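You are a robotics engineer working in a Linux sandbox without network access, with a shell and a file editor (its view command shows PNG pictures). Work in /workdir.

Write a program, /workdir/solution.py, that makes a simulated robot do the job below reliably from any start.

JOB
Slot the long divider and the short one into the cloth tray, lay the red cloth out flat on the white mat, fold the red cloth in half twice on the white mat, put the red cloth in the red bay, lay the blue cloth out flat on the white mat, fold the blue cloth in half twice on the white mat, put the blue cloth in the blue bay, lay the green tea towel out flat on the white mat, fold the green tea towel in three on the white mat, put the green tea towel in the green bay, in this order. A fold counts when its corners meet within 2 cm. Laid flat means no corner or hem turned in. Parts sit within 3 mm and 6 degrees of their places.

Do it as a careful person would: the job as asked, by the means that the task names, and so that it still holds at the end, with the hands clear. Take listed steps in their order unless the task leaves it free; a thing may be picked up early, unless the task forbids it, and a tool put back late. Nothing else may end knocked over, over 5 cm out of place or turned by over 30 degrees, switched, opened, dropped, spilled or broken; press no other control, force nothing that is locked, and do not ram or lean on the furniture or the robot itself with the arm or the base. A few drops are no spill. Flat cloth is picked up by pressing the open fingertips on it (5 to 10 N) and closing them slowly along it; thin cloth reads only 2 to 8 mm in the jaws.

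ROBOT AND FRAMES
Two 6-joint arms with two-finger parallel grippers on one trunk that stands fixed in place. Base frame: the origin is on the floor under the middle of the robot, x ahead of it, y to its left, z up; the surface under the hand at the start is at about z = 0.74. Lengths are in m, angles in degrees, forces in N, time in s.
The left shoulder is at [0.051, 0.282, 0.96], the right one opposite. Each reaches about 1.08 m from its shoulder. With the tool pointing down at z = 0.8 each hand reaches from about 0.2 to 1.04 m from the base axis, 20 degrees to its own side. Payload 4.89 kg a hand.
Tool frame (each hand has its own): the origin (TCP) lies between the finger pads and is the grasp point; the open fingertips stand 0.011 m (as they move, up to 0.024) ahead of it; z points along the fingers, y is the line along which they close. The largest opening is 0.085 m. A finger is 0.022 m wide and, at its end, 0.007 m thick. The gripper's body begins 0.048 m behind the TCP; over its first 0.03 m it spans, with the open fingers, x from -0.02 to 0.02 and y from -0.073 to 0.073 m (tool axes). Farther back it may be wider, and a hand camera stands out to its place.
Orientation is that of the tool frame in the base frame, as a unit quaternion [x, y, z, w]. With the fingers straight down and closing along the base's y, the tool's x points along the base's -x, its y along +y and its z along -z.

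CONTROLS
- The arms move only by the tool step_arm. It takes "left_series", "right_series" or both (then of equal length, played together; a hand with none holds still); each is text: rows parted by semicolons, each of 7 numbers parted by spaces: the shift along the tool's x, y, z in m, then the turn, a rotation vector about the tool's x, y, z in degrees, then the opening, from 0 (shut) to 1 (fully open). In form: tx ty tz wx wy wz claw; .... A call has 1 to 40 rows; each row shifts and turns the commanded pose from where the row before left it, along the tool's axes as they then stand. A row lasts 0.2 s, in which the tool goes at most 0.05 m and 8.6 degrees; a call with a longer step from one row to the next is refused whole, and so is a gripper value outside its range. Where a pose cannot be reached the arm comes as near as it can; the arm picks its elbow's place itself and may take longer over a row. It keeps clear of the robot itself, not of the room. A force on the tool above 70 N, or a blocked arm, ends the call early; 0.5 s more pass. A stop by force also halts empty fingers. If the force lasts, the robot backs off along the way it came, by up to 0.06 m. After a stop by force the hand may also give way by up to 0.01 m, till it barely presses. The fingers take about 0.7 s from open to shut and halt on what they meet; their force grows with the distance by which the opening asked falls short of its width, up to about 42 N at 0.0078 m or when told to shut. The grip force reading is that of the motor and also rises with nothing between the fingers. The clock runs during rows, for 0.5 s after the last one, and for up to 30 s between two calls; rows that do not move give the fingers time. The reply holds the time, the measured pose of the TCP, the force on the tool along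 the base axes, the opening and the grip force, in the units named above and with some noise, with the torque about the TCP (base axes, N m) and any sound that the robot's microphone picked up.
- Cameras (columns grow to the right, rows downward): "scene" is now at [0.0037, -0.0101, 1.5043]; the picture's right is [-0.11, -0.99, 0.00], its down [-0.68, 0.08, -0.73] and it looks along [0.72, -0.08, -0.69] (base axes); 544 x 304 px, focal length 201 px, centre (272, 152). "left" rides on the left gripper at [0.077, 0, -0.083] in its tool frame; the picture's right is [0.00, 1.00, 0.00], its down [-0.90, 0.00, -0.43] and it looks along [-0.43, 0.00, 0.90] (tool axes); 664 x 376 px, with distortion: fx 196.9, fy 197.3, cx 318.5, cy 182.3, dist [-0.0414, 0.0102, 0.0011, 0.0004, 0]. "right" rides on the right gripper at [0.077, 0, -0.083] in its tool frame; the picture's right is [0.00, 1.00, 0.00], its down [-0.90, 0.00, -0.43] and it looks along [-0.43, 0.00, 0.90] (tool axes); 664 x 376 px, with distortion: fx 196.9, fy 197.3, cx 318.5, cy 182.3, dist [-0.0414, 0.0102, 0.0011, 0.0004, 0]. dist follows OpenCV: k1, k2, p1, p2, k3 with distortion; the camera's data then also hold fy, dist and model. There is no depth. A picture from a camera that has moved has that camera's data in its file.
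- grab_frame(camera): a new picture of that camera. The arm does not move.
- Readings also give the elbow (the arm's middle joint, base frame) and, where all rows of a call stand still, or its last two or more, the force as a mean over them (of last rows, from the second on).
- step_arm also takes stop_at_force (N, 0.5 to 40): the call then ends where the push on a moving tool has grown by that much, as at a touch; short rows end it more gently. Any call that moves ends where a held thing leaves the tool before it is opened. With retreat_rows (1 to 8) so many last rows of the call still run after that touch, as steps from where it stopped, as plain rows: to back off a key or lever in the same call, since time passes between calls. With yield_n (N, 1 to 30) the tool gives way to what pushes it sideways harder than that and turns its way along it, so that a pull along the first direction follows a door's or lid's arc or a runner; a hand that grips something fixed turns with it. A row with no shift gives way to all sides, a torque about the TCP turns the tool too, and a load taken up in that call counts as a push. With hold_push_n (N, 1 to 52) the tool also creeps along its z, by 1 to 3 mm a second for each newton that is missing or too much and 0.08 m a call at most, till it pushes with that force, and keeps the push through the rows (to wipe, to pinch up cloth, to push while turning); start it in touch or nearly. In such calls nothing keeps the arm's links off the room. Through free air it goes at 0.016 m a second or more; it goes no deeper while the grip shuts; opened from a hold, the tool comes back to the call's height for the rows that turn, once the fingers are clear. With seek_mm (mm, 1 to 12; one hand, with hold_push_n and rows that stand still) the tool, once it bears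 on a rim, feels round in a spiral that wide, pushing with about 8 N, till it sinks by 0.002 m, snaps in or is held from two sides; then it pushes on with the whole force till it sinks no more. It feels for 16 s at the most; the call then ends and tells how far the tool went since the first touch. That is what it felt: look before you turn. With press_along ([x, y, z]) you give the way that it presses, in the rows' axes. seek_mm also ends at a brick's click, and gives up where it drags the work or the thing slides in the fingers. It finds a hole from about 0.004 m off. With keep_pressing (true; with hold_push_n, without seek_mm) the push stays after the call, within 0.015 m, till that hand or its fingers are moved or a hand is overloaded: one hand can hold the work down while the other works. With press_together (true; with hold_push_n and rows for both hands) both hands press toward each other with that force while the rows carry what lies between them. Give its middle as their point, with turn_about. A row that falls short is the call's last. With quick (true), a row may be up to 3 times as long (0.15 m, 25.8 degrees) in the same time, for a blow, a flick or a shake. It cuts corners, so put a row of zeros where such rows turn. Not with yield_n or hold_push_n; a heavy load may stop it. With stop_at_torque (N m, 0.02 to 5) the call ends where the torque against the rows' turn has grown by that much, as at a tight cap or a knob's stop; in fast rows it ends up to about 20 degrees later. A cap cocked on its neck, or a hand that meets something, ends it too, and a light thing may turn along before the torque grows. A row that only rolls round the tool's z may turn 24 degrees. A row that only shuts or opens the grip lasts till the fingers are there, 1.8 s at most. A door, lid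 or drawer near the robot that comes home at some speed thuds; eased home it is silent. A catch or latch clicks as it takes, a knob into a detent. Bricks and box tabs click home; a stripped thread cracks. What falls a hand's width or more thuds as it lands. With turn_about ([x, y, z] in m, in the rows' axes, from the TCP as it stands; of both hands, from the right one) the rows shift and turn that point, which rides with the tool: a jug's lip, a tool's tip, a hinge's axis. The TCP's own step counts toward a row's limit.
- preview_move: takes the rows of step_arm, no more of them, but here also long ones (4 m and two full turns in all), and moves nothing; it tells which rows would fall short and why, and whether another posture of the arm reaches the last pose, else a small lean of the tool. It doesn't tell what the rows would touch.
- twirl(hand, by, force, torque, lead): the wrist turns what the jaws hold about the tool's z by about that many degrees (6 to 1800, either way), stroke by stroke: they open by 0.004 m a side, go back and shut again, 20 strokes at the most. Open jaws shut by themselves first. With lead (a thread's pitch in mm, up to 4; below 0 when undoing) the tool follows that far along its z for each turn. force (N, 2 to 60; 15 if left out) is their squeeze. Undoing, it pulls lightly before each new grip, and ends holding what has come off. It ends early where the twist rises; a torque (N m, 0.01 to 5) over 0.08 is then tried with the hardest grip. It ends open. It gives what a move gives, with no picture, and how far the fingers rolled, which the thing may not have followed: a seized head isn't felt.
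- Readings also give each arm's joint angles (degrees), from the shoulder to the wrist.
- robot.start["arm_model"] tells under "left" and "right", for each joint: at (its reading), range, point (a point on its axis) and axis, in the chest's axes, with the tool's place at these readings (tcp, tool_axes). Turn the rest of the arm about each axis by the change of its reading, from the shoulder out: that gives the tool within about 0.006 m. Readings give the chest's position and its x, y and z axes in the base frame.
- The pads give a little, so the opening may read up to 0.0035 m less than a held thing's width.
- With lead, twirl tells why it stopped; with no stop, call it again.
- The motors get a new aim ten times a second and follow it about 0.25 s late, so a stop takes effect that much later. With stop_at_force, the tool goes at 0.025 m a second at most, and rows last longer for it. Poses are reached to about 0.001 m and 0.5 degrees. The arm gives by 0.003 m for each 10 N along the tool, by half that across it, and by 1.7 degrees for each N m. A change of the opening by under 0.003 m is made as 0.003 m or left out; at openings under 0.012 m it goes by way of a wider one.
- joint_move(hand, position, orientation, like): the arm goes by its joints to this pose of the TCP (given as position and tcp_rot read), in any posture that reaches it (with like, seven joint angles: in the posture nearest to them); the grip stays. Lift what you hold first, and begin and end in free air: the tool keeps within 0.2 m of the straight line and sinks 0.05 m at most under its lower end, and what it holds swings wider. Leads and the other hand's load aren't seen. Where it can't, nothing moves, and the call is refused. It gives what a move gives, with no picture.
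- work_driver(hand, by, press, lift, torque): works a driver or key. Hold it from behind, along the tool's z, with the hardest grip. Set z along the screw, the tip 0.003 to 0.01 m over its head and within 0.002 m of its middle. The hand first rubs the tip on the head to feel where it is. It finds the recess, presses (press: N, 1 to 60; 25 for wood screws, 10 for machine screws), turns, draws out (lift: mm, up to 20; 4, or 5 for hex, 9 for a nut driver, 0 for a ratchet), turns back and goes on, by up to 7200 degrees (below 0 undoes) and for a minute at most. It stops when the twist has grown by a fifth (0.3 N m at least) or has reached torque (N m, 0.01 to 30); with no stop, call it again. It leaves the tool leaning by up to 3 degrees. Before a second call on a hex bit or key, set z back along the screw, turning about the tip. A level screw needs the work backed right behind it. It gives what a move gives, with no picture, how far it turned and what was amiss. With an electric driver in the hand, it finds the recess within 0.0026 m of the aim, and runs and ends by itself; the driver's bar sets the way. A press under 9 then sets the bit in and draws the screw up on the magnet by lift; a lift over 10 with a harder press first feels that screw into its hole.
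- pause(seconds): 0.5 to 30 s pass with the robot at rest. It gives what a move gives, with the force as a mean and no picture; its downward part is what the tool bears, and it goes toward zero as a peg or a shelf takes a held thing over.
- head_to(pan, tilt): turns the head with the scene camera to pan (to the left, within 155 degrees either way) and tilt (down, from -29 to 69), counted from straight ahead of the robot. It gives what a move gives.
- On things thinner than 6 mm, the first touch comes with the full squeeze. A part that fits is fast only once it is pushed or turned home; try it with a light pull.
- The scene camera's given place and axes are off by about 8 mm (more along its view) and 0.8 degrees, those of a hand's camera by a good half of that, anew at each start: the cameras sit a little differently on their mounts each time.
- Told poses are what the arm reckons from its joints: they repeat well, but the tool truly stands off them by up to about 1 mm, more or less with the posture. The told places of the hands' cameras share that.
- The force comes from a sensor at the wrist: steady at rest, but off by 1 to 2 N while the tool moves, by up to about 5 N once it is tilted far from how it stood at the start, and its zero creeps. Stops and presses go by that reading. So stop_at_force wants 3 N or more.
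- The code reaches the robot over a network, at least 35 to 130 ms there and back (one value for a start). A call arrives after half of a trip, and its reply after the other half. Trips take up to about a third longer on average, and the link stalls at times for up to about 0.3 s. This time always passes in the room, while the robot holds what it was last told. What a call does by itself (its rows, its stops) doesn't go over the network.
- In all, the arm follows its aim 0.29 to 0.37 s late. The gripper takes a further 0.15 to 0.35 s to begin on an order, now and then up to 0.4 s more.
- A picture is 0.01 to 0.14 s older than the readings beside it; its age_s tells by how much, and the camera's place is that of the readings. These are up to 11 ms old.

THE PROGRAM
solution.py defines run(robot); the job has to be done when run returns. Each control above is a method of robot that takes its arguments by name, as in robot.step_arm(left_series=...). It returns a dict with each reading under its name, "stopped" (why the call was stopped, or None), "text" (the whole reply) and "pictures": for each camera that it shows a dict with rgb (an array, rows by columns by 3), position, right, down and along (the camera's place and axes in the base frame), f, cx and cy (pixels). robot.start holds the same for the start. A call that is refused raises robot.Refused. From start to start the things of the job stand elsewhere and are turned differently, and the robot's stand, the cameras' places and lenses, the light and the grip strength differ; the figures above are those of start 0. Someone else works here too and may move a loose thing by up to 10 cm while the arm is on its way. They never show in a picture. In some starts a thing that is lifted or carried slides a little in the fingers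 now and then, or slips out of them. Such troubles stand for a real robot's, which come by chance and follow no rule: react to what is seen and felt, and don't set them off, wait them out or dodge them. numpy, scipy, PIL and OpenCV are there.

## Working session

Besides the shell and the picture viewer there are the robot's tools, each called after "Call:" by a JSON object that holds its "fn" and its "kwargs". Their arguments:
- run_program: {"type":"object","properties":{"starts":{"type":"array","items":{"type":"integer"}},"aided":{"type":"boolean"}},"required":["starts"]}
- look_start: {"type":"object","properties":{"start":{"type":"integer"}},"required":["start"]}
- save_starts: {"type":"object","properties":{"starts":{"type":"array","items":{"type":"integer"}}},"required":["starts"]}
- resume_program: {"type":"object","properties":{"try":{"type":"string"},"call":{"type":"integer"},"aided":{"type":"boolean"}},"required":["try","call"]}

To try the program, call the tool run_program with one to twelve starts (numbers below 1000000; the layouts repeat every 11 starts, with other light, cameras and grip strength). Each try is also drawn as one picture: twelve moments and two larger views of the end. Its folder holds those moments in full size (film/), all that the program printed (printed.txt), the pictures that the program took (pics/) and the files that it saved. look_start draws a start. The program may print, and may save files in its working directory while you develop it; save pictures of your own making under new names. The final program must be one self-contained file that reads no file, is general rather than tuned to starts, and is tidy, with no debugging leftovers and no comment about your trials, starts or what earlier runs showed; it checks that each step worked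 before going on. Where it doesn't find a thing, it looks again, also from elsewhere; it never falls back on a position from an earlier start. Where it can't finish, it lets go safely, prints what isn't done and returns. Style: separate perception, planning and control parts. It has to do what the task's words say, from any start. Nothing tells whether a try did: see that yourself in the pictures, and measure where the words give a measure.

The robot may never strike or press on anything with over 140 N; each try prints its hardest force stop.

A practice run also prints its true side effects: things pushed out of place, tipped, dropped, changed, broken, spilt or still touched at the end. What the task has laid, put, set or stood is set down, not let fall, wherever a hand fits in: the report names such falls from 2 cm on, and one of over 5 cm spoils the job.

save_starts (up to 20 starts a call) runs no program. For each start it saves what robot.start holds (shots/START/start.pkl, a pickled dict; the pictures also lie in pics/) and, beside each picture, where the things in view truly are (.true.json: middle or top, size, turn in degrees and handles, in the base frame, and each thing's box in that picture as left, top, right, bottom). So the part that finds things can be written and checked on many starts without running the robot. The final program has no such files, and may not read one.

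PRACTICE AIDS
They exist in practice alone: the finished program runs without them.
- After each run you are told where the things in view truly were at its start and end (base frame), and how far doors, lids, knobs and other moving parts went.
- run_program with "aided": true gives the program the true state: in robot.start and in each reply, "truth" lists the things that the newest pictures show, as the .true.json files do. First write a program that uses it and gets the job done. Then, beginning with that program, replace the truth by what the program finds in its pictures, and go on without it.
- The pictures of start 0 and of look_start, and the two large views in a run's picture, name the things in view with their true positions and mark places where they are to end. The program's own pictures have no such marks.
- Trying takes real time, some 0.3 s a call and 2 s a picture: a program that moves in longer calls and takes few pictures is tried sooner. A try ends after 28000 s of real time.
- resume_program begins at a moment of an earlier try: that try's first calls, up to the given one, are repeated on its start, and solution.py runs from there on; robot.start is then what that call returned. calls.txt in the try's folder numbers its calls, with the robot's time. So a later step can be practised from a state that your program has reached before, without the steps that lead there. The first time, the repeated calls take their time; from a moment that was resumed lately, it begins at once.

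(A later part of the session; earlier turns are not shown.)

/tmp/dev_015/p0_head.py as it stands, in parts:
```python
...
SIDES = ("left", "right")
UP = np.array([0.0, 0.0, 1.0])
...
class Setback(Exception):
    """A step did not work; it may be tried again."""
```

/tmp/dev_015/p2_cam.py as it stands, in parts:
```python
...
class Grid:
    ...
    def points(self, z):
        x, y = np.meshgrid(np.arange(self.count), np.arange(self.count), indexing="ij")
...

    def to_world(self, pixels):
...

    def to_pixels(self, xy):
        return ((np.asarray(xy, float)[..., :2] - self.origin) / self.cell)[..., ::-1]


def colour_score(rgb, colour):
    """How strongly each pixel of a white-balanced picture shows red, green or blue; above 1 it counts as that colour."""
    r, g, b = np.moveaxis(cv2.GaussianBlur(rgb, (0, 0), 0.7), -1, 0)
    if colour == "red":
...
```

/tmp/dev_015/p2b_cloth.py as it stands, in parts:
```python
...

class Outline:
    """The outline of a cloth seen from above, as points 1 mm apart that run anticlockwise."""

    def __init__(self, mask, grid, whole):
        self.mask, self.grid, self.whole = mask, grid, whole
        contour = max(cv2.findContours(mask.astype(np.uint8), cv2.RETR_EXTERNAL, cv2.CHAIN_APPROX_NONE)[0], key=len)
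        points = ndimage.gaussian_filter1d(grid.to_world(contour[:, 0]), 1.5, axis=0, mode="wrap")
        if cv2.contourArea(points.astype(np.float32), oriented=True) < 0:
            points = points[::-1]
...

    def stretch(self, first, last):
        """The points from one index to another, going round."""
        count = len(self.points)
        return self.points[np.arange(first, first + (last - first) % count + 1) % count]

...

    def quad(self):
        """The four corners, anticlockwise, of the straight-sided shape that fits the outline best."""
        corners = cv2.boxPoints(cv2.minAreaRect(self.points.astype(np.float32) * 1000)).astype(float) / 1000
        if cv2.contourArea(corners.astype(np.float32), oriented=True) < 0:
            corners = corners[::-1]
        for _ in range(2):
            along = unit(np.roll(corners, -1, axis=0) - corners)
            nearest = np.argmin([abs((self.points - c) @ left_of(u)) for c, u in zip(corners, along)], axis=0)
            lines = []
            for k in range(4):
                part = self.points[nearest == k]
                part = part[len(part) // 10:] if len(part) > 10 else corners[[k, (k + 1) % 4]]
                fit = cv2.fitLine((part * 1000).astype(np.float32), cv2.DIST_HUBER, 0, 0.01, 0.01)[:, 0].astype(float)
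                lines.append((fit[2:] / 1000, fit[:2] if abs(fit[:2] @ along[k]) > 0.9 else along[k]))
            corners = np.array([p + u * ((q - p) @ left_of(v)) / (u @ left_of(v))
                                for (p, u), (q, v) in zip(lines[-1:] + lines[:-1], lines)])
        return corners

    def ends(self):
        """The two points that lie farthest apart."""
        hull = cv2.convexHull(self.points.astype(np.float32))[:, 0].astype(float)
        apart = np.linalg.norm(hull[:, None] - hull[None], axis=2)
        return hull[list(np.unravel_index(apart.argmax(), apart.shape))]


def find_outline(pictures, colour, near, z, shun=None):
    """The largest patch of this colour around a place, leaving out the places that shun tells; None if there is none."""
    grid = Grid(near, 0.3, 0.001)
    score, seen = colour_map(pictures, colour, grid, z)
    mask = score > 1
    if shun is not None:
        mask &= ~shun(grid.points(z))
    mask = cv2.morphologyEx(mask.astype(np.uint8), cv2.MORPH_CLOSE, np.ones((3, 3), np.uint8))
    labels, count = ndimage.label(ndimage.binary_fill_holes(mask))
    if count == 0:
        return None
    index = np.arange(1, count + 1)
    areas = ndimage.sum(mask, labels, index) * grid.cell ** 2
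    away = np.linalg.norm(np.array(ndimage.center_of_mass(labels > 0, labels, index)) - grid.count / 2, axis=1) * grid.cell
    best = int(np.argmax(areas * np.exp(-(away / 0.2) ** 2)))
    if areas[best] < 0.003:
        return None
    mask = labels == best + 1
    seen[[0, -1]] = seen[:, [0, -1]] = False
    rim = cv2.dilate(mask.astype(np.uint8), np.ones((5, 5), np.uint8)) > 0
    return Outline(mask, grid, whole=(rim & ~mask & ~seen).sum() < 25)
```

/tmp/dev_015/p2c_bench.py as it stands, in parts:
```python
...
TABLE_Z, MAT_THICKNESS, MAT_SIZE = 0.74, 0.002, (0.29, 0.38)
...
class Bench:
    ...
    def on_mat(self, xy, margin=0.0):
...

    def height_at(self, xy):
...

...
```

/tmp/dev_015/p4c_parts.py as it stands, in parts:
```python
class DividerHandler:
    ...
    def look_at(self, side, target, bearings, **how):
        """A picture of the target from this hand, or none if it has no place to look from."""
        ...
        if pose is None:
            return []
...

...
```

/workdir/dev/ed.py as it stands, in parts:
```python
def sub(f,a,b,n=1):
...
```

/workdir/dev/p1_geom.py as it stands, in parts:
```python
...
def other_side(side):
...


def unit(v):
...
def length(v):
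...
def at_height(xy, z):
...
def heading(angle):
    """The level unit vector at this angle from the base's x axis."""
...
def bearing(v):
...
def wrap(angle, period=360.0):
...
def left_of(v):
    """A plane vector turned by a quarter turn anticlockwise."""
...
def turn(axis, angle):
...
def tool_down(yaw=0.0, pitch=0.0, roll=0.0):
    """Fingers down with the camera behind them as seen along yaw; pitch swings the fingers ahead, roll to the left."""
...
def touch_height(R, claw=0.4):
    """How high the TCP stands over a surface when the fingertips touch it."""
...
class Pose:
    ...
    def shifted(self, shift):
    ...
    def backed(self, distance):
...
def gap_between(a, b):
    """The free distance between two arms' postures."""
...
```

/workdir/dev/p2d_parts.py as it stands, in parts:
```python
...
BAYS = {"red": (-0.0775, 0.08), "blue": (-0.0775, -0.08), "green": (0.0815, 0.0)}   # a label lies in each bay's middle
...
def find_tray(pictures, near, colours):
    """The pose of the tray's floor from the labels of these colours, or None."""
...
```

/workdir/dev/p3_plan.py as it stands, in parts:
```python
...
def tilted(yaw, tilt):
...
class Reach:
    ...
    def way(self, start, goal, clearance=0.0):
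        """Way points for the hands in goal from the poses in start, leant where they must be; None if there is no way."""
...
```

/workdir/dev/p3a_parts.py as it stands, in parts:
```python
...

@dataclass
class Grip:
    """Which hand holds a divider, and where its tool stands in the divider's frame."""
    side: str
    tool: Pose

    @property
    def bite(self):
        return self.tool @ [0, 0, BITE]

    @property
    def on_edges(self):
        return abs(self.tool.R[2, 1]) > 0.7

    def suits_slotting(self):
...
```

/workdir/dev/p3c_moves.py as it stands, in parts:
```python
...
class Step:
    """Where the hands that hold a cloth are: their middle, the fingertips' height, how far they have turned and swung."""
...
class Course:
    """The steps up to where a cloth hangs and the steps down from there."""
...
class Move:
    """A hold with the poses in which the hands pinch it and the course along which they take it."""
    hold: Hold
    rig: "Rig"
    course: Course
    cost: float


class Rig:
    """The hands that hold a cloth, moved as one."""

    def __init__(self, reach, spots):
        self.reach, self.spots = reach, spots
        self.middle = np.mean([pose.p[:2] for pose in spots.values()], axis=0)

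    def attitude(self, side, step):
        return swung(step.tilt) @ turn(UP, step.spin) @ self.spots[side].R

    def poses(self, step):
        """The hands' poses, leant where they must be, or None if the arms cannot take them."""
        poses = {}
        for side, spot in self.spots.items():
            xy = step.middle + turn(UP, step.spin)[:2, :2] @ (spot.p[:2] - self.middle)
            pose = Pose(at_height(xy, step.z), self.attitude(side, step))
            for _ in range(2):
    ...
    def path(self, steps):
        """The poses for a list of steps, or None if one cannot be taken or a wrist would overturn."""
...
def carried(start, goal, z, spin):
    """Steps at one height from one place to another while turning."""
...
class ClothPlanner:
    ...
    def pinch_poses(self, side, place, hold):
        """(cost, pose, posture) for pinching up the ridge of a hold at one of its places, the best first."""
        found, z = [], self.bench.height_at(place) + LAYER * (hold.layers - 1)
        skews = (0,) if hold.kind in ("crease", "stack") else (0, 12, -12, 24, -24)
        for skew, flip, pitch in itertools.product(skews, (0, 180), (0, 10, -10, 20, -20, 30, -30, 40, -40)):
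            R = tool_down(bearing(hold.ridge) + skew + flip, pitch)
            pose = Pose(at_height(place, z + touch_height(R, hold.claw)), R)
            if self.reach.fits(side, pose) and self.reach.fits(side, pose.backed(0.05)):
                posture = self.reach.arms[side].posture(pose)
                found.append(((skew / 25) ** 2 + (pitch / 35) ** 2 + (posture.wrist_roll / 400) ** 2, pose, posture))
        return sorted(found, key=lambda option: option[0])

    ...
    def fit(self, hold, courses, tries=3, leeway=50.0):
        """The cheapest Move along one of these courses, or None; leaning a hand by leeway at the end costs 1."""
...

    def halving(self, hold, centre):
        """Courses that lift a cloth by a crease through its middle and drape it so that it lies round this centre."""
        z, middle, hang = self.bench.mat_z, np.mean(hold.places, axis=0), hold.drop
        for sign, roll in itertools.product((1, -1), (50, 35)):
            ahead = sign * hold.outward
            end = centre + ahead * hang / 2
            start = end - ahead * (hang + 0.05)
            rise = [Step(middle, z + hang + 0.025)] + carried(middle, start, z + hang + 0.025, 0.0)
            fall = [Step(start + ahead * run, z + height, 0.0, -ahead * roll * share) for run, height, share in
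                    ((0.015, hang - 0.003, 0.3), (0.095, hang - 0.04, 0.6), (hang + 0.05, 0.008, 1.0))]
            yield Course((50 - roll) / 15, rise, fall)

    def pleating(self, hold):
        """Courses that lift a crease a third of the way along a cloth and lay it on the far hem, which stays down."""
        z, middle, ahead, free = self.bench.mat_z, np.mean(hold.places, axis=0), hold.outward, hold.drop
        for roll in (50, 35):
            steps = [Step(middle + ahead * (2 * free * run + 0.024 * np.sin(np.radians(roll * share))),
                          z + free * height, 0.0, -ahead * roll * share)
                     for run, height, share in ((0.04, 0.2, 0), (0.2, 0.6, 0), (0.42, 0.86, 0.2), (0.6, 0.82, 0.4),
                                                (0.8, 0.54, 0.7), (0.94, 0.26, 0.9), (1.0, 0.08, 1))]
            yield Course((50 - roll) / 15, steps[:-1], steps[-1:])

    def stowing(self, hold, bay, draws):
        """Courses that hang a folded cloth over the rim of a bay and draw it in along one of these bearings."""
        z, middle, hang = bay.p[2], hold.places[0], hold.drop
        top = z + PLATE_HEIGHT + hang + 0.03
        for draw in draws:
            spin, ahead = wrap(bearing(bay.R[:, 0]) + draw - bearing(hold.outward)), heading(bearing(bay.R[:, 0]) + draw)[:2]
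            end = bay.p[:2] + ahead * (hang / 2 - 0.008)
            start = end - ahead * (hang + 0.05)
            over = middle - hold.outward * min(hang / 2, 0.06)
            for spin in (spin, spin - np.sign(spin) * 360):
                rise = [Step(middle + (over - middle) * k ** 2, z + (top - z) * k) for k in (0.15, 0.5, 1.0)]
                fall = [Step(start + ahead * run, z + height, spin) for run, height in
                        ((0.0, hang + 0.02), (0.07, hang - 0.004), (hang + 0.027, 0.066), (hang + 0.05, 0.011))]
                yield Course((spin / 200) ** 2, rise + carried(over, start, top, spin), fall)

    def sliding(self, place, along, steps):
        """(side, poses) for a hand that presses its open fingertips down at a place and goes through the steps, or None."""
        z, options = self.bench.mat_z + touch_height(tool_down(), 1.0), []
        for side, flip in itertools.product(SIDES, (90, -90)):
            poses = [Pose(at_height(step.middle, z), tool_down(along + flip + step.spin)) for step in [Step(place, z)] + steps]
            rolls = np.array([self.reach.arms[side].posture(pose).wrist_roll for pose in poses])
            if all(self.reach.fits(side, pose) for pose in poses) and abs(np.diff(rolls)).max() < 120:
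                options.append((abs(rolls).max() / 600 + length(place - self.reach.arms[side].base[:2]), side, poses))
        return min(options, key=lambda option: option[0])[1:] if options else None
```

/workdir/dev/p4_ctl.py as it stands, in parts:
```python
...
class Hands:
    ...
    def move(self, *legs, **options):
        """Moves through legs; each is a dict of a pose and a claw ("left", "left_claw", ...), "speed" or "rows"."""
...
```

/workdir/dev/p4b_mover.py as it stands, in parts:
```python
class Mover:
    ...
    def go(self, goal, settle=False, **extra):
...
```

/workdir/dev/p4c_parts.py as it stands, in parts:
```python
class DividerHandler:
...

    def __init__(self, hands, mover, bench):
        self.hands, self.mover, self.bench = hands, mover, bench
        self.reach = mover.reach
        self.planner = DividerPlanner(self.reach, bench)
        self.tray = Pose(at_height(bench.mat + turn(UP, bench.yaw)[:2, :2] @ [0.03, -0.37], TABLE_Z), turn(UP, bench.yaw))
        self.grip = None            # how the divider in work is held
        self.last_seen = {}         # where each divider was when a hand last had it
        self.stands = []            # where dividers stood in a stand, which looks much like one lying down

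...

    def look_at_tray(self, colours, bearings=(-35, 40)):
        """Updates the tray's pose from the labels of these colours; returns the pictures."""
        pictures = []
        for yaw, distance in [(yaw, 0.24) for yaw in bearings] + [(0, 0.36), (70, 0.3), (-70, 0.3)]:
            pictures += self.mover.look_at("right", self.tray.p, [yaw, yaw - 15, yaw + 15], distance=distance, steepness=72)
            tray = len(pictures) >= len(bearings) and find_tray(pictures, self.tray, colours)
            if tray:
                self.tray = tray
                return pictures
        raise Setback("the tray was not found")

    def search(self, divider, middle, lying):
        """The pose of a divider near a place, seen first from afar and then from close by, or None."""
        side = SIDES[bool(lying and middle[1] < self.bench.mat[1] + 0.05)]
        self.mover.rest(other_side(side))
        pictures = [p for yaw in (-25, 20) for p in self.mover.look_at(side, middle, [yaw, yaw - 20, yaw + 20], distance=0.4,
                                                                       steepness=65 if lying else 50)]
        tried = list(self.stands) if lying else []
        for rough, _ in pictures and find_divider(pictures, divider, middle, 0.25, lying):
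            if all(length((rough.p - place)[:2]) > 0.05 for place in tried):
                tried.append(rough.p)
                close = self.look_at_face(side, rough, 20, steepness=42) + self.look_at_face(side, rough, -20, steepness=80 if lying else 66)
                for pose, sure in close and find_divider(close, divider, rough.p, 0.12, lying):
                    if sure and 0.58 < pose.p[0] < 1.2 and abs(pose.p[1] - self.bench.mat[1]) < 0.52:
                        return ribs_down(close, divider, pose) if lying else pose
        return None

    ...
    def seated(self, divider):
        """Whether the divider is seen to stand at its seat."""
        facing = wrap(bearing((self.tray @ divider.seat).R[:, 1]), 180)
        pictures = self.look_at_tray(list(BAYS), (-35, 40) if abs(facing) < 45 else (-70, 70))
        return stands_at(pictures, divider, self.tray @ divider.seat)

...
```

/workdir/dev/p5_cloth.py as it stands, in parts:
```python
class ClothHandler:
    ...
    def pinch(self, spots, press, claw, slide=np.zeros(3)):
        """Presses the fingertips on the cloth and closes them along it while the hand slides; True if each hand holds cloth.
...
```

```bash
cd /workdir/dev; cp p2b_cloth.py old_p2b.py; python3 - <<'E'
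s=open('p2b_cloth.py').read()
a=s.index('@dataclass\nclass Edge:'); b=s.index('class Outline:')
s=s[:a]+'''@dataclass
class Vertex:
    """A place where an outline turns left, by so many degrees."""
    index: int
    at: np.ndarray
    turn: float

    @property
    def likeness(self):
        """From 0 to 1, how likely it is one of the cloth's own corners."""
        return float(np.interp(self.turn, [30, 45, 70, 110], [0.1, 0.3, 0.8, 1.0]))


'''+s[b:]
a=s.index('    def stretch(self'); b=s.index('    def quad(self)')
s=s[:a]+'''    def point(self, index):
        return self.points[index % len(self.points)]

    def stretch(self, first, last):
        """The points from one index to another, going round."""
        return self.point(first + np.arange((last - first) % len(self.points) + 1))

    def nearest(self, xy):
        return self.points[np.argmin(np.linalg.norm(self.points - xy, axis=1))]

    def covers(self, xy):
        return self.grid.pick(self.mask, xy)

    def inner(self, depth):
        """Places 4 mm apart that lie at least this deep inside, or else the deepest."""
        deep = ndimage.distance_transform_edt(self.mask)[::4, ::4] * self.grid.cell
        return self.grid.to_world(4 * np.argwhere(deep >= min(depth, deep.max()))[:, ::-1])

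    def vertices(self):
        def turning(step):
            ahead, behind = ((way * (np.roll(self.points, -way * step, axis=0) - self.points)) @ [1, 1j] for way in (1, -1))
            return np.angle(ahead / behind, deg=True)

        wide = turning(22)
        sharp = wide + 0.5 * turning(9)
        peaks = (sharp == ndimage.maximum_filter1d(sharp, 41, mode="wrap")) & (wide > 28)
        return [Vertex(int(k), self.points[k], float(wide[k])) for k in np.flatnonzero(peaks)]

    def box(self):
        """The corners, anticlockwise, of the smallest rectangle round the outline."""
        corners = cv2.boxPoints(cv2.minAreaRect(self.points.astype(np.float32) * 1000)).astype(float) / 1000
        return corners if left_of(corners[1] - corners[0]) @ (corners[2] - corners[1]) > 0 else corners[::-1]

'''+s[b:]
s=s.replace('''        corners = cv2.boxPoints(cv2.minAreaRect(self.points.astype(np.float32) * 1000)).astype(float) / 1000
        if cv2.contourArea(corners.astype(np.float32), oriented=True) < 0:
            corners = corners[::-1]
        for _ in range(2):''','''        corners = self.box()
        for _ in range(2):''')
a=s.index('    def ends(self)'); b=s.index('def find_outline')
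s=s[:a].rstrip('\n')+'\n\n\n'+s[b:]
s+='''

def side_lengths(corners):
    return np.linalg.norm(np.roll(corners, -1, axis=0) - corners, axis=1)


def long_side_first(corners):
    return np.roll(corners, -int(side_lengths(corners) @ [1, -1, 1, -1] < 0), axis=0)


def long_bearing(corners):
    a, b, c, d = long_side_first(corners)
    return bearing(b - a + c - d)


@dataclass
class Flaw:
    """A place where a nearly flat cloth falls short of its rectangle by depth: a corner or hem is turned in, or pleated."""
    kind: str
    at: np.ndarray
    outward: np.ndarray
    depth: float


def find_flaws(outline, size, leeway=0.0):
    """The flaws of a cloth that should lie as a rectangle of this size (long, short)."""
    corners, flaws = long_side_first(outline.quad()), []
    for k, (a, b) in enumerate(zip(corners, np.roll(corners, -1, axis=0))):
        along, nearest = unit(b - a), outline.nearest(a)
        if length(a - nearest) > 0.012 + leeway:
            flaws.append(Flaw("corner", nearest, unit(a - nearest), length(a - nearest)))
        lack = size[k % 2] - length(b - a)
        if lack > 0.017 + leeway:
            flaws += [Flaw("hem", end + 0.04 * left_of(along), way * along, lack) for end, way in ((a, -1), (b, 1))]
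        marks = np.linspace(a, b, 13)[3:-3]
        dents = [length(mark - outline.nearest(mark)) * (not outline.covers(mark)) for mark in marks]
        if max(dents) > 0.009 + leeway:
            flaws.append(Flaw("hem", outline.nearest(marks[np.argmax(dents)]), -left_of(along), max(dents)))
    return flaws
'''
open('p2b_cloth.py','w').write(s)
s=open('p2_cam.py').read()
s=s.replace('''        return ((np.asarray(xy, float)[..., :2] - self.origin) / self.cell)[..., ::-1]
''','''        return ((np.asarray(xy, float)[..., :2] - self.origin) / self.cell)[..., ::-1]

    def pick(self, image, xy):
        px = np.clip(np.round(self.to_pixels(xy)).astype(int), 0, self.count - 1)
        return image[px[..., 1], px[..., 0]]
''')
open('p2_cam.py','w').write(s)
E
grep -n "ends()\|corners()\|edges()" p*.py | grep -v "bench\.\|p3b\|p5_"; sed -n 1,60p p3a_parts.py
```

```text
# --- Dividers ------------------------------------------------------------------------

BITE = 0.012                # the middle of the pads' bite lies this far ahead of the TCP
EDGE_CLAW = 0.76            # the opening with which the fingers come down round a lying divider
CARRY_Z = TABLE_Z + 0.125   # a divider's middle is carried at this height


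@dataclass
class Grip:
    """Which hand holds a divider, and where its tool stands in the divider's frame."""
    side: str
    tool: Pose

    @property
    def bite(self):
        return self.tool @ [0, 0, BITE]

    @property
    def on_edges(self):
        return abs(self.tool.R[2, 1]) > 0.7

    def suits_slotting(self):
        return self.side == "right" and abs(self.bite[0]) < 0.05 and self.tool.R[2, 2] < -0.85 and self.bite[2] > -0.005


def face_grip(side, along, lean, flip, depth=0.013):
    """A grip on both faces just under the top edge; lean swings the wrist out towards the divider's positive end."""
    R = turn([0, 1, 0], lean) @ tool_down(flip)
    return Grip(side, Pose(np.array([along, 0, PLATE_HEIGHT / 2 - depth]) - BITE * R[:, 2], R))


class DividerPlanner:
    """Chooses the grips on a divider and the ways along which it is carried."""

    def __init__(self, reach, bench):
        self.reach, self.bench = reach, bench
        self.meeting = np.array([bench.mat[0], max(bench.mat[1], -0.2), CARRY_Z])

    @staticmethod
    def end_grips(side, divider, least=0.0):
        """(cost, grip) towards the ends, leaning outwards, which leaves the middle free for the other hand."""
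        offsets = [off for off in (0.062, 0.11, 0.14) if least <= off < divider.length / 2]
        return [(((lean - 42) / 30) ** 2 + 60 * off, face_grip(side, end * off, end * lean, flip, 0.013 + 0.004 * (divider.length > 0.2)))
                for off in offsets for end in (1, -1) for lean in (42, 50, 34, 58, 26, 66, 18, 10) for flip in (0, 180)]

    @staticmethod
    def slotting_grips(divider):
        """(cost, grip) of the right hand near the middle, clear of the ribs that the long divider has there."""
        least = 0.024 if divider.length > 0.2 else 0.0
        return [((off / 0.02) ** 2 + (lean / 12) ** 2, face_grip("right", end * (least + off), end * lean, flip))
                for end in (1, -1) for off in (0.0, 0.01, 0.02) for lean in (0, 12, 24) for flip in (0, 180)]

    def way(self, grip, start, goal):
        """The tool's poses for carrying a divider from one pose to another without dipping it, or None."""
        swing = wrap(bearing(goal.R[:, 0]) - bearing(start.R[:, 0]))
        for swing in (swing, swing - 360 * np.sign(swing)):
            count = max(2, int(abs(swing) / 15) + 1, int(length(goal.p - start.p) / 0.06) + 1)
            tipped = Pose(start.p, turn(UP, -swing) @ goal.R)
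```

```bash
cd /workdir/dev; cat > p3b_cloth.py <<'E'


# --- Holds on cloth ------------------------------------------------------------------

LAYER = 0.001           # the thickness of one layer of cloth
ONE_PLY = 0.0029        # a ridge of a single layer reads less than this in the jaws


@dataclass
class Cloth:
    name: str
    colour: str
    size: tuple

    @property
    def square(self):
        return self.size[0] == self.size[1]

    def openness(self, outline):
        return outline.area / (self.size[0] * self.size[1])


CLOTHS = (Cloth("red cloth", "red", (0.245, 0.245)), Cloth("blue cloth", "blue", (0.245, 0.245)),
          Cloth("green tea towel", "green", (0.345, 0.245)))


@dataclass
class Pinch:
    """How cloth is pinched up: how far inside its edge, from what opening, sliding how far inwards, pressing how hard."""
    inset: float
    claw: float
    slide: float
    press: float
    layers: int = 1


HEM_PINCH = Pinch(0.015, 0.45, 0.015, 7.0)
TOP_PINCH = Pinch(0.03, 0.3, 0.0, 2.5)          # takes only the upper of two layers
DEEP_PINCH = Pinch(0.028, 0.55, 0.0, 8.0)
CORNER_PINCH = Pinch(0.026, 0.45, 0.0, 6.0)
CREASE_PINCH = Pinch(0.018, 0.4, 0.0, 6.0)
DOUBLE_PINCH = Pinch(0.046, 0.45, 0.0, 7.0, layers=2)
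STACK_PINCH = Pinch(0.032, 0.5, 0.0, 10.0, layers=3)


@dataclass
class Hold:
    """One or two places by which to lift a cloth, so that it hangs by drop and can be drawn down towards outward."""
    kind: str
    places: tuple
    outward: np.ndarray
    drop: float
    pinch: Pinch
    promise: float = 1.0

    @property
    def ridge(self):
        return self.outward if self.kind == "corner" else left_of(self.outward)

    @property
    def middle(self):
        return np.mean(self.places, axis=0)


def edge_hold(outline, first, last, cloth, pinch):
    """The Hold by both ends of a stretch of the outline, promising by how straight that is; None if it cannot be a hem."""
    edge = outline.stretch(first, last)
    span, inward = length(edge[-1] - edge[0]), left_of(unit(edge[-1] - edge[0]))
    depths = (edge - edge[0]) @ inward
    if span < 0.12 or len(edge) * 0.001 > 1.35 * span or abs(depths).max() > 0.045:
        return None
    places = []
    for run in (edge[14:60], edge[:-14][::-1][:46]):
        roomy = outline.covers(run + (pinch.inset + 0.02) * inward)
        places.append(run[np.argmax(roomy) if roomy.any() else -1] + pinch.inset * inward)
    drop = cloth.size[span > cloth.size[1] + 0.015] - pinch.inset
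    return Hold("hem", tuple(places), -inward, drop, pinch, np.interp(-depths.min(), [0.01, 0.04], [1, 0.15]))


def hem_holds(outline, cloth, pinch):
    """Holds by two vertices that may be neighbouring corners, or by one and a place along its hem."""
    def like_hem(span, hem):
        return np.interp(span / hem, [0.5, 0.8, 0.98, 1.05], [0.25, 1, 1, 0.03])

    vertices, (long, short), holds = outline.vertices(), cloth.size, []
    for a, b in itertools.permutations(vertices, 2):
        hold, span = edge_hold(outline, a.index, b.index, cloth, pinch), length(b.at - a.at)
        if hold:
            fits = max(0.8 * like_hem(span, short), like_hem(span, long) * (cloth.square or span > short + 0.005))
            hold.promise *= a.likeness * b.likeness * fits
            holds.append(hold)
    for vertex, ends in itertools.product(vertices, ((0, 185), (-185, 0))):
        hold = edge_hold(outline, vertex.index + ends[0], vertex.index + ends[1], cloth, pinch)
        if hold:
            hold.promise *= 0.2 * vertex.likeness
            holds.append(hold)
    return holds


def corner_holds(outline, cloth, promise):
    """Holds with one hand by a vertex; the cloth then hangs out to its opposite corner."""
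    cells, holds = outline.inner(0.001), []
    for vertex in outline.vertices():
        outward = unit(vertex.at - cells[np.linalg.norm(cells - vertex.at, axis=1) < 0.04].mean(axis=0))
        holds.append(Hold("corner", (vertex.at - CORNER_PINCH.inset * outward,), outward, np.hypot(*cloth.size) - 0.03,
                          CORNER_PINCH, promise * vertex.likeness))
    return holds


def crease_hold(corners, share, drop):
    """The Hold by both ends of a crease that runs across a cloth at this share of the way from its first side."""
    a0, a1, b1, b0 = corners
    ends = a0 + share * (b0 - a0), a1 + share * (b1 - a1)
    along = unit(ends[1] - ends[0])
    return Hold("crease", (ends[0] + CREASE_PINCH.inset * along, ends[1] - CREASE_PINCH.inset * along), left_of(along),
                drop, CREASE_PINCH)


def side_facing(corners, direction):
    """The middle and the outward normal of that side of a shape which faces this way."""
    ends = np.roll(corners, -1, axis=0)
    k = int(np.argmax([-left_of(unit(b - a)) @ direction for a, b in zip(corners, ends)]))
    return (corners[k] + ends[k]) / 2, -left_of(unit(ends[k] - corners[k]))
E
python3 - <<'E'
exec(open('/workdir/dev/ed.py').read())
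s=open('p3c_moves.py').read()
s='''

# --- Moves with cloth ----------------------------------------------------------------

def nearest_leg(points, place):
    """The index of the point that comes next for something at this place on the way through the points."""
    misses = [length(place - a) + length(b - place) - length(b - a) for a, b in zip(points, points[1:])]
    return int(np.argmin(misses)) + 1 if misses and min(misses) < 0.01 else 0
'''+s
open('p3c_moves.py','w').write(s)
f='p3c_moves.py'
sub(f,'''    course: Course
    cost: float

''','''    course: Course
    cost: float


@dataclass
class Comb:
    """One hand holds a cloth down while the other one's shut fingertips sweep along the stroke with this press."""
    spots: dict
    sweeper: str
    stroke: np.ndarray
    press: float


@dataclass
class Slide:
    """One hand presses on a cloth and takes it over the table through these poses."""
    side: str
    poses: list

''')
sub(f,'''for pose in spots.values()], axis=0)

    def attitude''','''for pose in spots.values()], axis=0)
        self.span = 2 * length(next(iter(spots.values())).p[:2] - self.middle)

    def widened(self, span):
        return Rig(self.reach, {side: spot.shifted(at_height(unit(spot.p[:2] - self.middle) * (span - self.span) / 2, 0))
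                                for side, spot in self.spots.items()})

    def attitude''')
sub(f,'LAYER * (hold.layers - 1)','LAYER * (hold.pinch.layers - 1)')
sub(f,'touch_height(R, hold.claw)','touch_height(R, hold.pinch.claw)')
sub(f,'''        self.reach, self.bench = reach, bench

    def pinch_poses''','''        self.reach, self.bench = reach, bench

    def place_for(self, cloth):
        """Where on the mat a cloth is best worked: drawn to the left where the left arm would else have far to go."""
        room = (self.bench.mat_size[1] - cloth.size[0]) / 2 - 0.008
        return self.bench.mat + np.clip(-0.15 - self.bench.mat[1], 0, room) * heading(self.bench.yaw + 90)[:2]

    def pinch_poses''')
sub(f,'''    def halving(self''','''    def widest(self, move, span):
        """The rig of a move widened as far towards this span as its course allows."""
        rigs = (move.rig.widened(trial) for trial in np.arange(span, move.rig.span, -0.025))
        return next((rig for rig in rigs if rig.path(move.course.rise[-1:] + move.course.fall)), move.rig)

    def laying(self, hold, body, centre, draws):
        """Courses that lift a cloth, turn it and draw it down round this centre; draws gives the cost of each bearing.

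        Drawn away from the robot, it is pulled up over the table's edge, which strips open what is tucked under.
        """
        bench, z, hang, both = self.bench, self.bench.mat_z, hold.drop - 0.01, len(hold.places) == 2
        top = z + hang + 0.03
        over = np.array([np.clip(body[0], bench.edge_x + 0.08, bench.mat[0]), body[1]])
        over = (over + hold.middle) / 2 if over[0] < hold.middle[0] else over
        rise = [Step(hold.middle + (over - hold.middle) * k ** 2, z + (top - z) * k) for k in (0.15, 0.4, 0.7, 1.0)]
        for (draw, cost), aside in itertools.product(draws.items(), (0.0, 0.04)):
            spin, ahead = wrap(bench.yaw + draw - bearing(hold.outward)), heading(bench.yaw + draw)[:2]
            stripped = both and abs(draw) <= 30
            end = centre + [0, aside] + ahead * (hold.drop / 2 - 0.018)
            start = end - ahead * ((end[0] - bench.edge_x + 0.06) / ahead[0] if stripped else hang + 0.07 * both)
            tray_side = min(start[1], end[1]) - 0.12 * abs(ahead[0])
            start, end = (place + [0, max(0.0, bench.mat[1] - 0.17 - tray_side)] for place in (start, end))
            down, run, knee = (0.07, 0.15, 0.08) if stripped else (-0.012, 0.03 + 0.07 * both, 0.028)
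            fall = [Step(start, z + hang - down, spin)]
            fall += [Step(place, height, spin) for place, height in zip(np.linspace(start + ahead * run, end - 0.04 * ahead, 4),
                                                                        np.linspace(z + hang - knee, z + 0.022, 4))]
            if abs(spin) < 150 or not both:
                yield Course(cost + 10 * aside + (spin / 150) ** 2, rise,
                             carried(over, start, top, spin) + fall + [Step(end, z + 0.009, spin)])

    def halving(self''')
sub(f,'self.bench.mat_z, np.mean(hold.places, axis=0), hold.drop','self.bench.mat_z, hold.middle, hold.drop')
sub(f,'self.bench.mat_z, np.mean(hold.places, axis=0), hold.outward','self.bench.mat_z, hold.middle, hold.outward')
sub(f,'bay.p[2], hold.places[0], hold.drop','bay.p[2], hold.middle, hold.drop')
s=open(f).read(); s=s[:s.index('    def sliding(self')]+'''    def pressing_poses(self, side, place, yaws, tilts):
        """(cost, pose, posture) for shut fingertips on a place, the best first; yaws gives the cost of each bearing."""
        found = []
        for (yaw, cost), tilt in itertools.product(yaws.items(), tilts):
            R = tilted(yaw, tilt)
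            pose = Pose(at_height(place, self.bench.height_at(place) + touch_height(R, 0.0)), R)
            if self.reach.fits(side, pose) and self.reach.fits(side, pose.backed(0.05)):
                posture = self.reach.arms[side].posture(pose)
                found.append((cost + (length(tilt) / 25) ** 2 + (posture.wrist_roll / 300) ** 2, pose, posture))
        return sorted(found, key=lambda option: option[0])[:24]

    def combing(self, outline, flaw, press):
        """The Comb that sweeps outwards over a flaw, or None."""
        out, options = flaw.outward, []
        start = flaw.at - max(flaw.depth + 0.03, 0.07 * (flaw.kind == "hem")) * out
        stroke = at_height(flaw.at + (flaw.depth + 0.012) * out - start, 0)
        across = {bearing(out) + flip + skew: (skew / 40) ** 2 for flip in (90, -90) for skew in (0, 20, -20, 45, -45)}
        for (pinner, sweeper), away in itertools.product(itertools.permutations(SIDES), (0.16, 0.13, 0.1)):
            if outline.covers(start - (away + 0.015) * out):
                far = {side: unit(start - self.reach.arms[side].base[:2]) for side in SIDES}
                pins = self.pressing_poses(pinner, start - away * out, dict.fromkeys(range(0, 360, 45), 0.0),
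                                           [0 * out, 18 * out, 30 * out, 20 * far[pinner], 35 * far[pinner]])
                sweeps = self.pressing_poses(sweeper, start, across, [0 * out, -15 * out, 15 * far[sweeper], 30 * far[sweeper]])
                options += [(0.4 * pin[0] + sweep[0], {pinner: pin[1], sweeper: sweep[1]}, sweeper) for sweep in sweeps
                            if self.reach.fits(sweeper, sweep[1].shifted(stroke))
                            for pin in pins if gap_between(pin[2], sweep[2]) > 0.025]
        return Comb(*min(options, key=lambda option: option[0])[1:], stroke, press) if options else None

    def sliding(self, place, along, steps):
        """The Slide that starts at a place, with the fingers open along this bearing, and goes through the steps, or None."""
        z, options = self.bench.height_at(place) + touch_height(tool_down(), 1.0), []
        for side, flip in itertools.product(SIDES, (90, -90)):
            poses = [Pose(at_height(step.middle, z), tool_down(along + flip + step.spin)) for step in [Step(place, z)] + steps]
            rolls = np.array([self.reach.arms[side].posture(pose).wrist_roll for pose in poses])
            if all(self.reach.fits(side, pose) for pose in poses) and abs(np.diff(rolls)).max() < 120:
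                options.append((abs(rolls).max() / 600 + length(place - self.reach.arms[side].base[:2]), side, poses))
        return Slide(*min(options, key=lambda option: option[0])[1:]) if options else None

    def askew(self, corners, cloth):
        """The least turn that squares a cloth with the mat, its long side along the mat's."""
        return wrap(self.bench.yaw + 90 - long_bearing(corners), 90 if cloth.square else 180)

    def shifting(self, corners, centre, spin=0.0):
        """The Slide that takes a cloth to this centre while turning it, or None."""
        middle = corners.mean(axis=0)
        return self.sliding(middle, long_bearing(corners), carried(middle, centre, 0.0, spin))

    def overhanging(self, corners, cloth, flaw):
        """The Slide that takes a flaw out over the table's edge and back, or None; only a square cloth bears turning."""
        bench, middle = self.bench, corners.mean(axis=0)
        facing = wrap(bench.yaw + 180 - bearing(flaw.outward))
        spin = np.sign(facing) * max(0.0, abs(facing) - 20 * (flaw.kind == "corner")) * cloth.square
        if abs(facing - spin) > 60:
            return None
        place, spun = middle - 0.025 * flaw.outward, turn(UP, spin)[:2, :2]
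        inside = bench.mat + [0.02, 0] + spun @ (place - middle)
        tip = spun @ (flaw.at - flaw.depth * flaw.outward - place)
        outside = np.array([max(bench.edge_x - 0.035 - tip[0], bench.edge_x + 0.055), inside[1]])
        last = spin + self.askew((corners - middle) @ spun.T, cloth)
        home = self.place_for(cloth) + turn(UP, last)[:2, :2] @ (place - middle)
        steps = carried(place, inside, 0.0, spin) + [Step(outside, 0.0, spin), Step(inside, 0.0, spin), Step(home, 0.0, last)]
        return self.sliding(place, long_bearing(corners), steps)
'''
open(f,'w').write(s)
E
cat ed.py
```

```text
def sub(f,a,b,n=1):
    f=f if '/' in f else '/workdir/dev/'+f
    s=open(f).read(); assert s.count(a)>=1,(f,a); assert n==0 or s.count(a)==1,('many',f,a); open(f,'w').write(s.replace(a,b))
```

```bash
cd /workdir/dev; cat > p3d_strategy.py <<'E'


# --- Spreading -----------------------------------------------------------------------

NEARLY_FLAT, FLAT = 0.78, 0.93      # shares of a cloth's area that its outline covers
HEM_DRAWS = {0: 0.0, 25: 0.7, -25: 0.7, -90: 0.9, 90: 1.0, 180: 1.0}
CORNER_DRAWS = {-90: 0.0, -60: 0.3, -120: 0.3, 90: 0.5, 0: 0.8}


class Spreading:
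    """Chooses, round by round, what is done next to a cloth that does not yet lie flat in its place."""

    def __init__(self, planner, cloth, chance):
        self.planner, self.cloth, self.chance = planner, cloth, chance
        self.history = []       # how open the cloth lay in each round
        self.stale = 0          # rounds since it last lay more open
        self.set_down = []      # where the hands last let go of it
        self.missed = []        # where pinches have caught nothing since then
        self.layered = False    # whether a hand then held several layers
        self.remedies = []      # (kind, bearing) of what was tried on its flaws since then
        self.flawed = np.inf    # the summed depth of those flaws
        self.shifts = 0

    def lifted(self, places, layered):
        self.set_down, self.layered = places, layered
        self.missed, self.remedies, self.flawed, self.shifts = [], [], np.inf, 0

    def next_step(self, outline, room):
        """A Move, Comb or Slide, or None if the cloth lies flat in its place; room tells the distance to other cloths."""
        cloth, planner, openness = self.cloth, self.planner, self.cloth.openness(outline)
        self.stale = 0 if openness > max(self.history[-3:], default=0.0) + 0.03 else self.stale + 1
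        self.history.append(openness)
        corners = outline.quad()
        askew, centre = planner.askew(corners, cloth), planner.place_for(cloth)
        if openness < NEARLY_FLAT or (abs(askew) > 30 and not cloth.square):
            return self.lift(outline, room)
        leeway = np.interp(sum(past > FLAT - 0.03 for past in self.history), [6, 16], [0, 0.007])
        flaws = find_flaws(outline, cloth.size, leeway)
        flat = not flaws and openness > FLAT - 4 * leeway
        astray = max(abs(askew) / 8, length(corners.mean(axis=0) - centre) / 0.018)
        if astray > (1 if flat else 3) and self.shifts < 3:
            self.shifts += 1
            return planner.shifting(corners, centre, askew) or self.lift(outline, room)
        if flat and astray < 2:
            return None
        return self.remedy(outline, flaws) or self.lift(outline, room)

    def remedy(self, outline, flaws):
        """A way not yet tried to undo the deepest flaws while the cloth stays on the table, or None."""
        flawed = sum(flaw.depth for flaw in flaws)
        if flawed < self.flawed - 0.01:
            self.remedies, self.flawed = self.remedies[-1:], flawed
        flaws = sorted(flaws, key=lambda flaw: -flaw.depth * (1.5 if flaw.kind == "corner" else 1.0))
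        for flaw, kind in ((flaw, kind) for some in (flaws[:1], flaws[1:2]) for kind in ("comb", "overhang") for flaw in some):
            facing = bearing(flaw.outward)
            if len(self.remedies) >= 4 or any(kind == k and abs(wrap(facing - b)) < 35 for k, b in self.remedies):
                continue
            if kind == "comb":
                step = self.planner.combing(outline, flaw, self.comb_press(flaw))
            else:
                step = self.planner.overhanging(outline.quad(), self.cloth, flaw)
            if step:
                self.remedies.append((kind, facing))
                if kind == "overhang":
                    self.remedies = [(k, b + step.spin) for k, b in self.remedies]
                return step
        return None

    def comb_press(self, flaw):
        return -3.0 if flaw.kind == "corner" else 1.5

    def holds(self, outline, room):
        """The holds worth trying; the longer the cloth has not opened, the more chance has a say in their promise."""
        cloth, openness = self.cloth, self.history[-1]
        heaped = openness < 0.33 or not self.planner.bench.on_mat(outline.centre, 0.02)
        pinch = DEEP_PINCH if len(self.missed) > 1 else HEM_PINCH
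        if self.layered and self.stale and not self.missed and self.chance.random() < 0.5:
            pinch = TOP_PINCH
        holds = corner_holds(outline, cloth, 1.0 if heaped else 0.02 * (1 + self.stale * (openness < NEARLY_FLAT)))
        holds += hem_holds(outline, cloth, pinch) if self.set_down or not heaped else []
        for hold in holds:
            def among(places):
                return [any(length(place - other) < 0.04 for other in places) for place in hold.places]

            hold.promise *= 0.15 ** all(among(self.set_down)) * 0.5 ** sum(among(self.missed))
            hold.promise *= np.interp(min(room(place) for place in hold.places), [0.03, 0.06], [0.05, 1.0])
            hold.promise *= 0.5 if openness > NEARLY_FLAT and hold.drop > cloth.size[1] else 1.0
            hold.promise *= np.exp(self.chance.normal(0, 0.1 + 0.1 * min(self.stale, 8)))
        return sorted(holds, key=lambda hold: -hold.promise)

    def courses(self, hold, outline):
        draws = HEM_DRAWS if hold.kind == "hem" else CORNER_DRAWS
        return list(self.planner.laying(hold, outline.centre, self.planner.place_for(self.cloth), draws))

    def lift(self, outline, room):
        """The Move that promises most for lifting the cloth and laying it out anew."""
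        best, worth = None, 0.0
        for hold in self.holds(outline, room):
            if hold.promise <= worth:
                break
            move = self.planner.fit(hold, self.courses(hold, outline), tries=2)
            if move and hold.promise * np.exp(-0.3 * move.cost) > worth:
                best, worth = move, hold.promise * np.exp(-0.3 * move.cost)
        if best is None:
            raise Setback(f"no hold on the {self.cloth.name} is within reach")
        return best
E
python3 - <<'E'
exec(open('/workdir/dev/ed.py').read())
f='p3c_moves.py'
sub(f,'''    side: str
    poses: list

''','''    side: str
    poses: list
    spin: float

''')
sub(f,'''        return Slide(*min(options, key=lambda option: option[0])[1:]) if options else None''','''        return Slide(*min(options, key=lambda option: option[0])[1:], steps[-1].spin) if options else None''')
s=open(f).read()
s+='''
    def first_fold(self, corners, cloth):
        """The Move that halves a flat square cloth or lays a long one in three, or None."""
        moves, corners = [], long_side_first(corners)
        for k in range(4) if cloth.square else (1, 3):
            shape = np.roll(corners, -k, axis=0)
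            run = side_lengths(shape)[1::2].mean()
            if cloth.square:
                hold = crease_hold(shape, 1 / 2, run / 2 - 0.016)
                moves.append(self.fit(hold, list(self.halving(hold, self.place_for(cloth))), tries=8))
            else:
                hold = crease_hold(shape, 1 / 3, run / 3 - 0.016)
                moves.append(self.fit(hold, list(self.pleating(hold)), tries=12))
        return min(filter(None, moves), key=lambda move: move.cost, default=None)

    def second_fold(self, corners, crease):
        """The Move that halves a cloth again whose first crease faces this way, or None."""
        edge, facing = side_facing(corners, -crease)
        run, moves = side_lengths(long_side_first(corners))[::2].mean(), []
        for way in (1, -1):
            hold = Hold("crease", (edge - DOUBLE_PINCH.inset * facing,), way * left_of(facing), run / 2 - 0.016, DOUBLE_PINCH)
            moves.append(self.fit(hold, list(self.halving(hold, self.bench.mat)), tries=8))
        return min(filter(None, moves), key=lambda move: move.cost, default=None)

    def into_bay(self, corners, cloth, crease, bay):
        """The Move that takes a folded cloth to its bay, a square by its last crease and a long one by an end, or None."""
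        moves = []
        for way in [crease] if cloth.square else [left_of(crease), -left_of(crease)]:
            edge, facing = side_facing(corners, way)
            drop = length(edge - side_facing(corners, -way)[0]) - STACK_PINCH.inset - 0.013
            hold = Hold("stack", (edge - STACK_PINCH.inset * facing,), facing, drop, STACK_PINCH)
            moves.append(self.fit(hold, list(self.stowing(hold, bay, (0,) if cloth.square else (90, -90))), tries=18, leeway=10))
        return min(filter(None, moves), key=lambda move: move.cost, default=None)

    def parting(self, outline, other, park):
        """(Move, pin) for one hand to take another cloth off towards park while the other holds this one down, or None."""
        bench, grips, pins = self.bench, other.inner(0.02), outline.inner(0.018)
        gaps = np.array([length(place - outline.nearest(place)) for place in grips])
        place = grips[np.argmin(abs(gaps - 0.045) + 0.1 * np.linalg.norm(grips - outline.centre, axis=1))]
        away = unit(park - outline.nearest(place))
        goal = place + away * max(0.13, (park - place) @ away)
        hold = Hold("corner", (place,), -away, 0.1, CORNER_PINCH)
        course = Course(0.0, [Step(place + 0.06 * away, bench.mat_z + 0.06)],
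                        carried(place + 0.06 * away, goal, bench.mat_z + 0.14, 0.0) + [Step(goal, bench.mat_z + 0.045)])
        for apart, side in itertools.product((0.13, 0.16, 0.2), SIDES):
            pin = pins[np.argmin(abs(np.linalg.norm(pins - place, axis=1) - apart) + 0.3 * (pins - place) @ away)]
            holding = self.pressing_poses(other_side(side), pin, dict.fromkeys(range(0, 360, 45), 0.0), [0 * away, 20 * away])
            for (_, spot, posture), (_, pose, held) in itertools.product(self.pinch_poses(side, place, hold)[:20], holding):
                rig = Rig(self.reach, {side: spot})
                path = gap_between(posture, held) > 0.025 and rig.path(course.rise + course.fall)
                if path and all(self.reach.apart({**poses, other_side(side): pose}) > 0.02 for poses in path):
                    return Move(hold, rig, course, 0.0), {other_side(side): pose}
        return None
'''
open(f,'w').write(s)

# the tray gets a small class of its own
f='p4c_parts.py'; s=open(f).read()
a=s.index('    def look_at_tray'); b=s.index('    def search(')
s=s[:a]+s[b:]
s=s.replace('''        self.tray = Pose(at_height(bench.mat + turn(UP, bench.yaw)[:2, :2] @ [0.03, -0.37], TABLE_Z), turn(UP, bench.yaw))
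''','')
import re
s=re.sub(r'self\.tray\b','self.tray.pose',s).replace('self.look_at_tray(','self.tray.look(')
s=s.replace('''    def __init__(self, hands, mover, bench):
        self.hands, self.mover, self.bench = hands, mover, bench
''','''    def __init__(self, hands, mover, bench, tray):
        self.hands, self.mover, self.bench, self.tray = hands, mover, bench, tray
''')
s='''

class Tray:
    """Keeps track of where the loose tray stands."""

    def __init__(self, mover, bench):
        self.mover = mover
        self.pose = Pose(at_height(bench.mat + turn(UP, bench.yaw)[:2, :2] @ [0.03, -0.37], TABLE_Z), turn(UP, bench.yaw))

    def bay(self, colour):
        return self.pose @ Pose(at_height(BAYS[colour], 0.0), np.eye(3))

    def look(self, colours, bearings=(-35, 40)):
        """Updates the pose from the labels of these colours; returns the pictures."""
        pictures = []
        for yaw, distance in [(yaw, 0.24) for yaw in bearings] + [(0, 0.36), (70, 0.3), (-70, 0.3)]:
            pictures += self.mover.look_at("right", self.pose.p, [yaw, yaw - 15, yaw + 15], distance=distance, steepness=72)
            pose = len(pictures) >= len(bearings) and find_tray(pictures, self.pose, colours)
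            if pose:
                self.pose = pose
                return pictures
        raise Setback("the tray was not found")
'''+s
open(f,'w').write(s)
E
sed -n '/^def find_tray/,/^def /p;/^def tray_is_at/,/^def /p' p2d_parts.py
```

```text
def find_tray(pictures, near, colours):
    """The pose of the tray's floor from the labels of these colours, or None."""
    grid, z = Grid(near.p, 0.27, 0.003), TABLE_Z + TRAY_FLOOR
    layers = [np.clip(colour_map(pictures, colour, grid, z)[0], 0, 2) for colour in colours]

    def shape(middle):
        def weights(x, y):
            beyond = np.maximum(abs(x - middle[0]) - LABEL_SIZE[0] / 2, abs(y - middle[1]) - LABEL_SIZE[1] / 2)
            return evenly(beyond < 0) - evenly((beyond > 0) & (beyond < 0.015))
        return weights

    (place, yaw), = best_matches(layers, grid, [shape(BAYS[c]) for c in colours], bearing(near.R[:, 0]) + np.arange(-30, 31, 3))
    pose, agree = fit_pose(pictures, [label(c) for c in colours], Pose(at_height(place, z), turn(UP, yaw)),
                           [0.01, 0.01, 0.001, 0, 0, 3], (0.005, 0.003, 0.002))
    return Pose(at_height(pose.p, z), turn(UP, bearing(pose.R[:, 0]))) if (agree > 0.6).sum() > 1.5 * len(colours) else None


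def tray_is_at(picture, tray):
def tray_is_at(picture, tray):
    """Whether the labels that a picture shows lie where this pose of the tray has them."""
    seen, agree = fit_pose([picture], [label(c) for c in BAYS], tray, [0.005, 0.005, 0, 0, 0, 2], (0.004, 0.002))
    return (agree > 0.6).sum() >= 4 and length(seen.p - tray.p) < 0.003 and seen.angle_to(tray) < 1.2


def divider_guesses(pictures, divider, near, half, lying):
```

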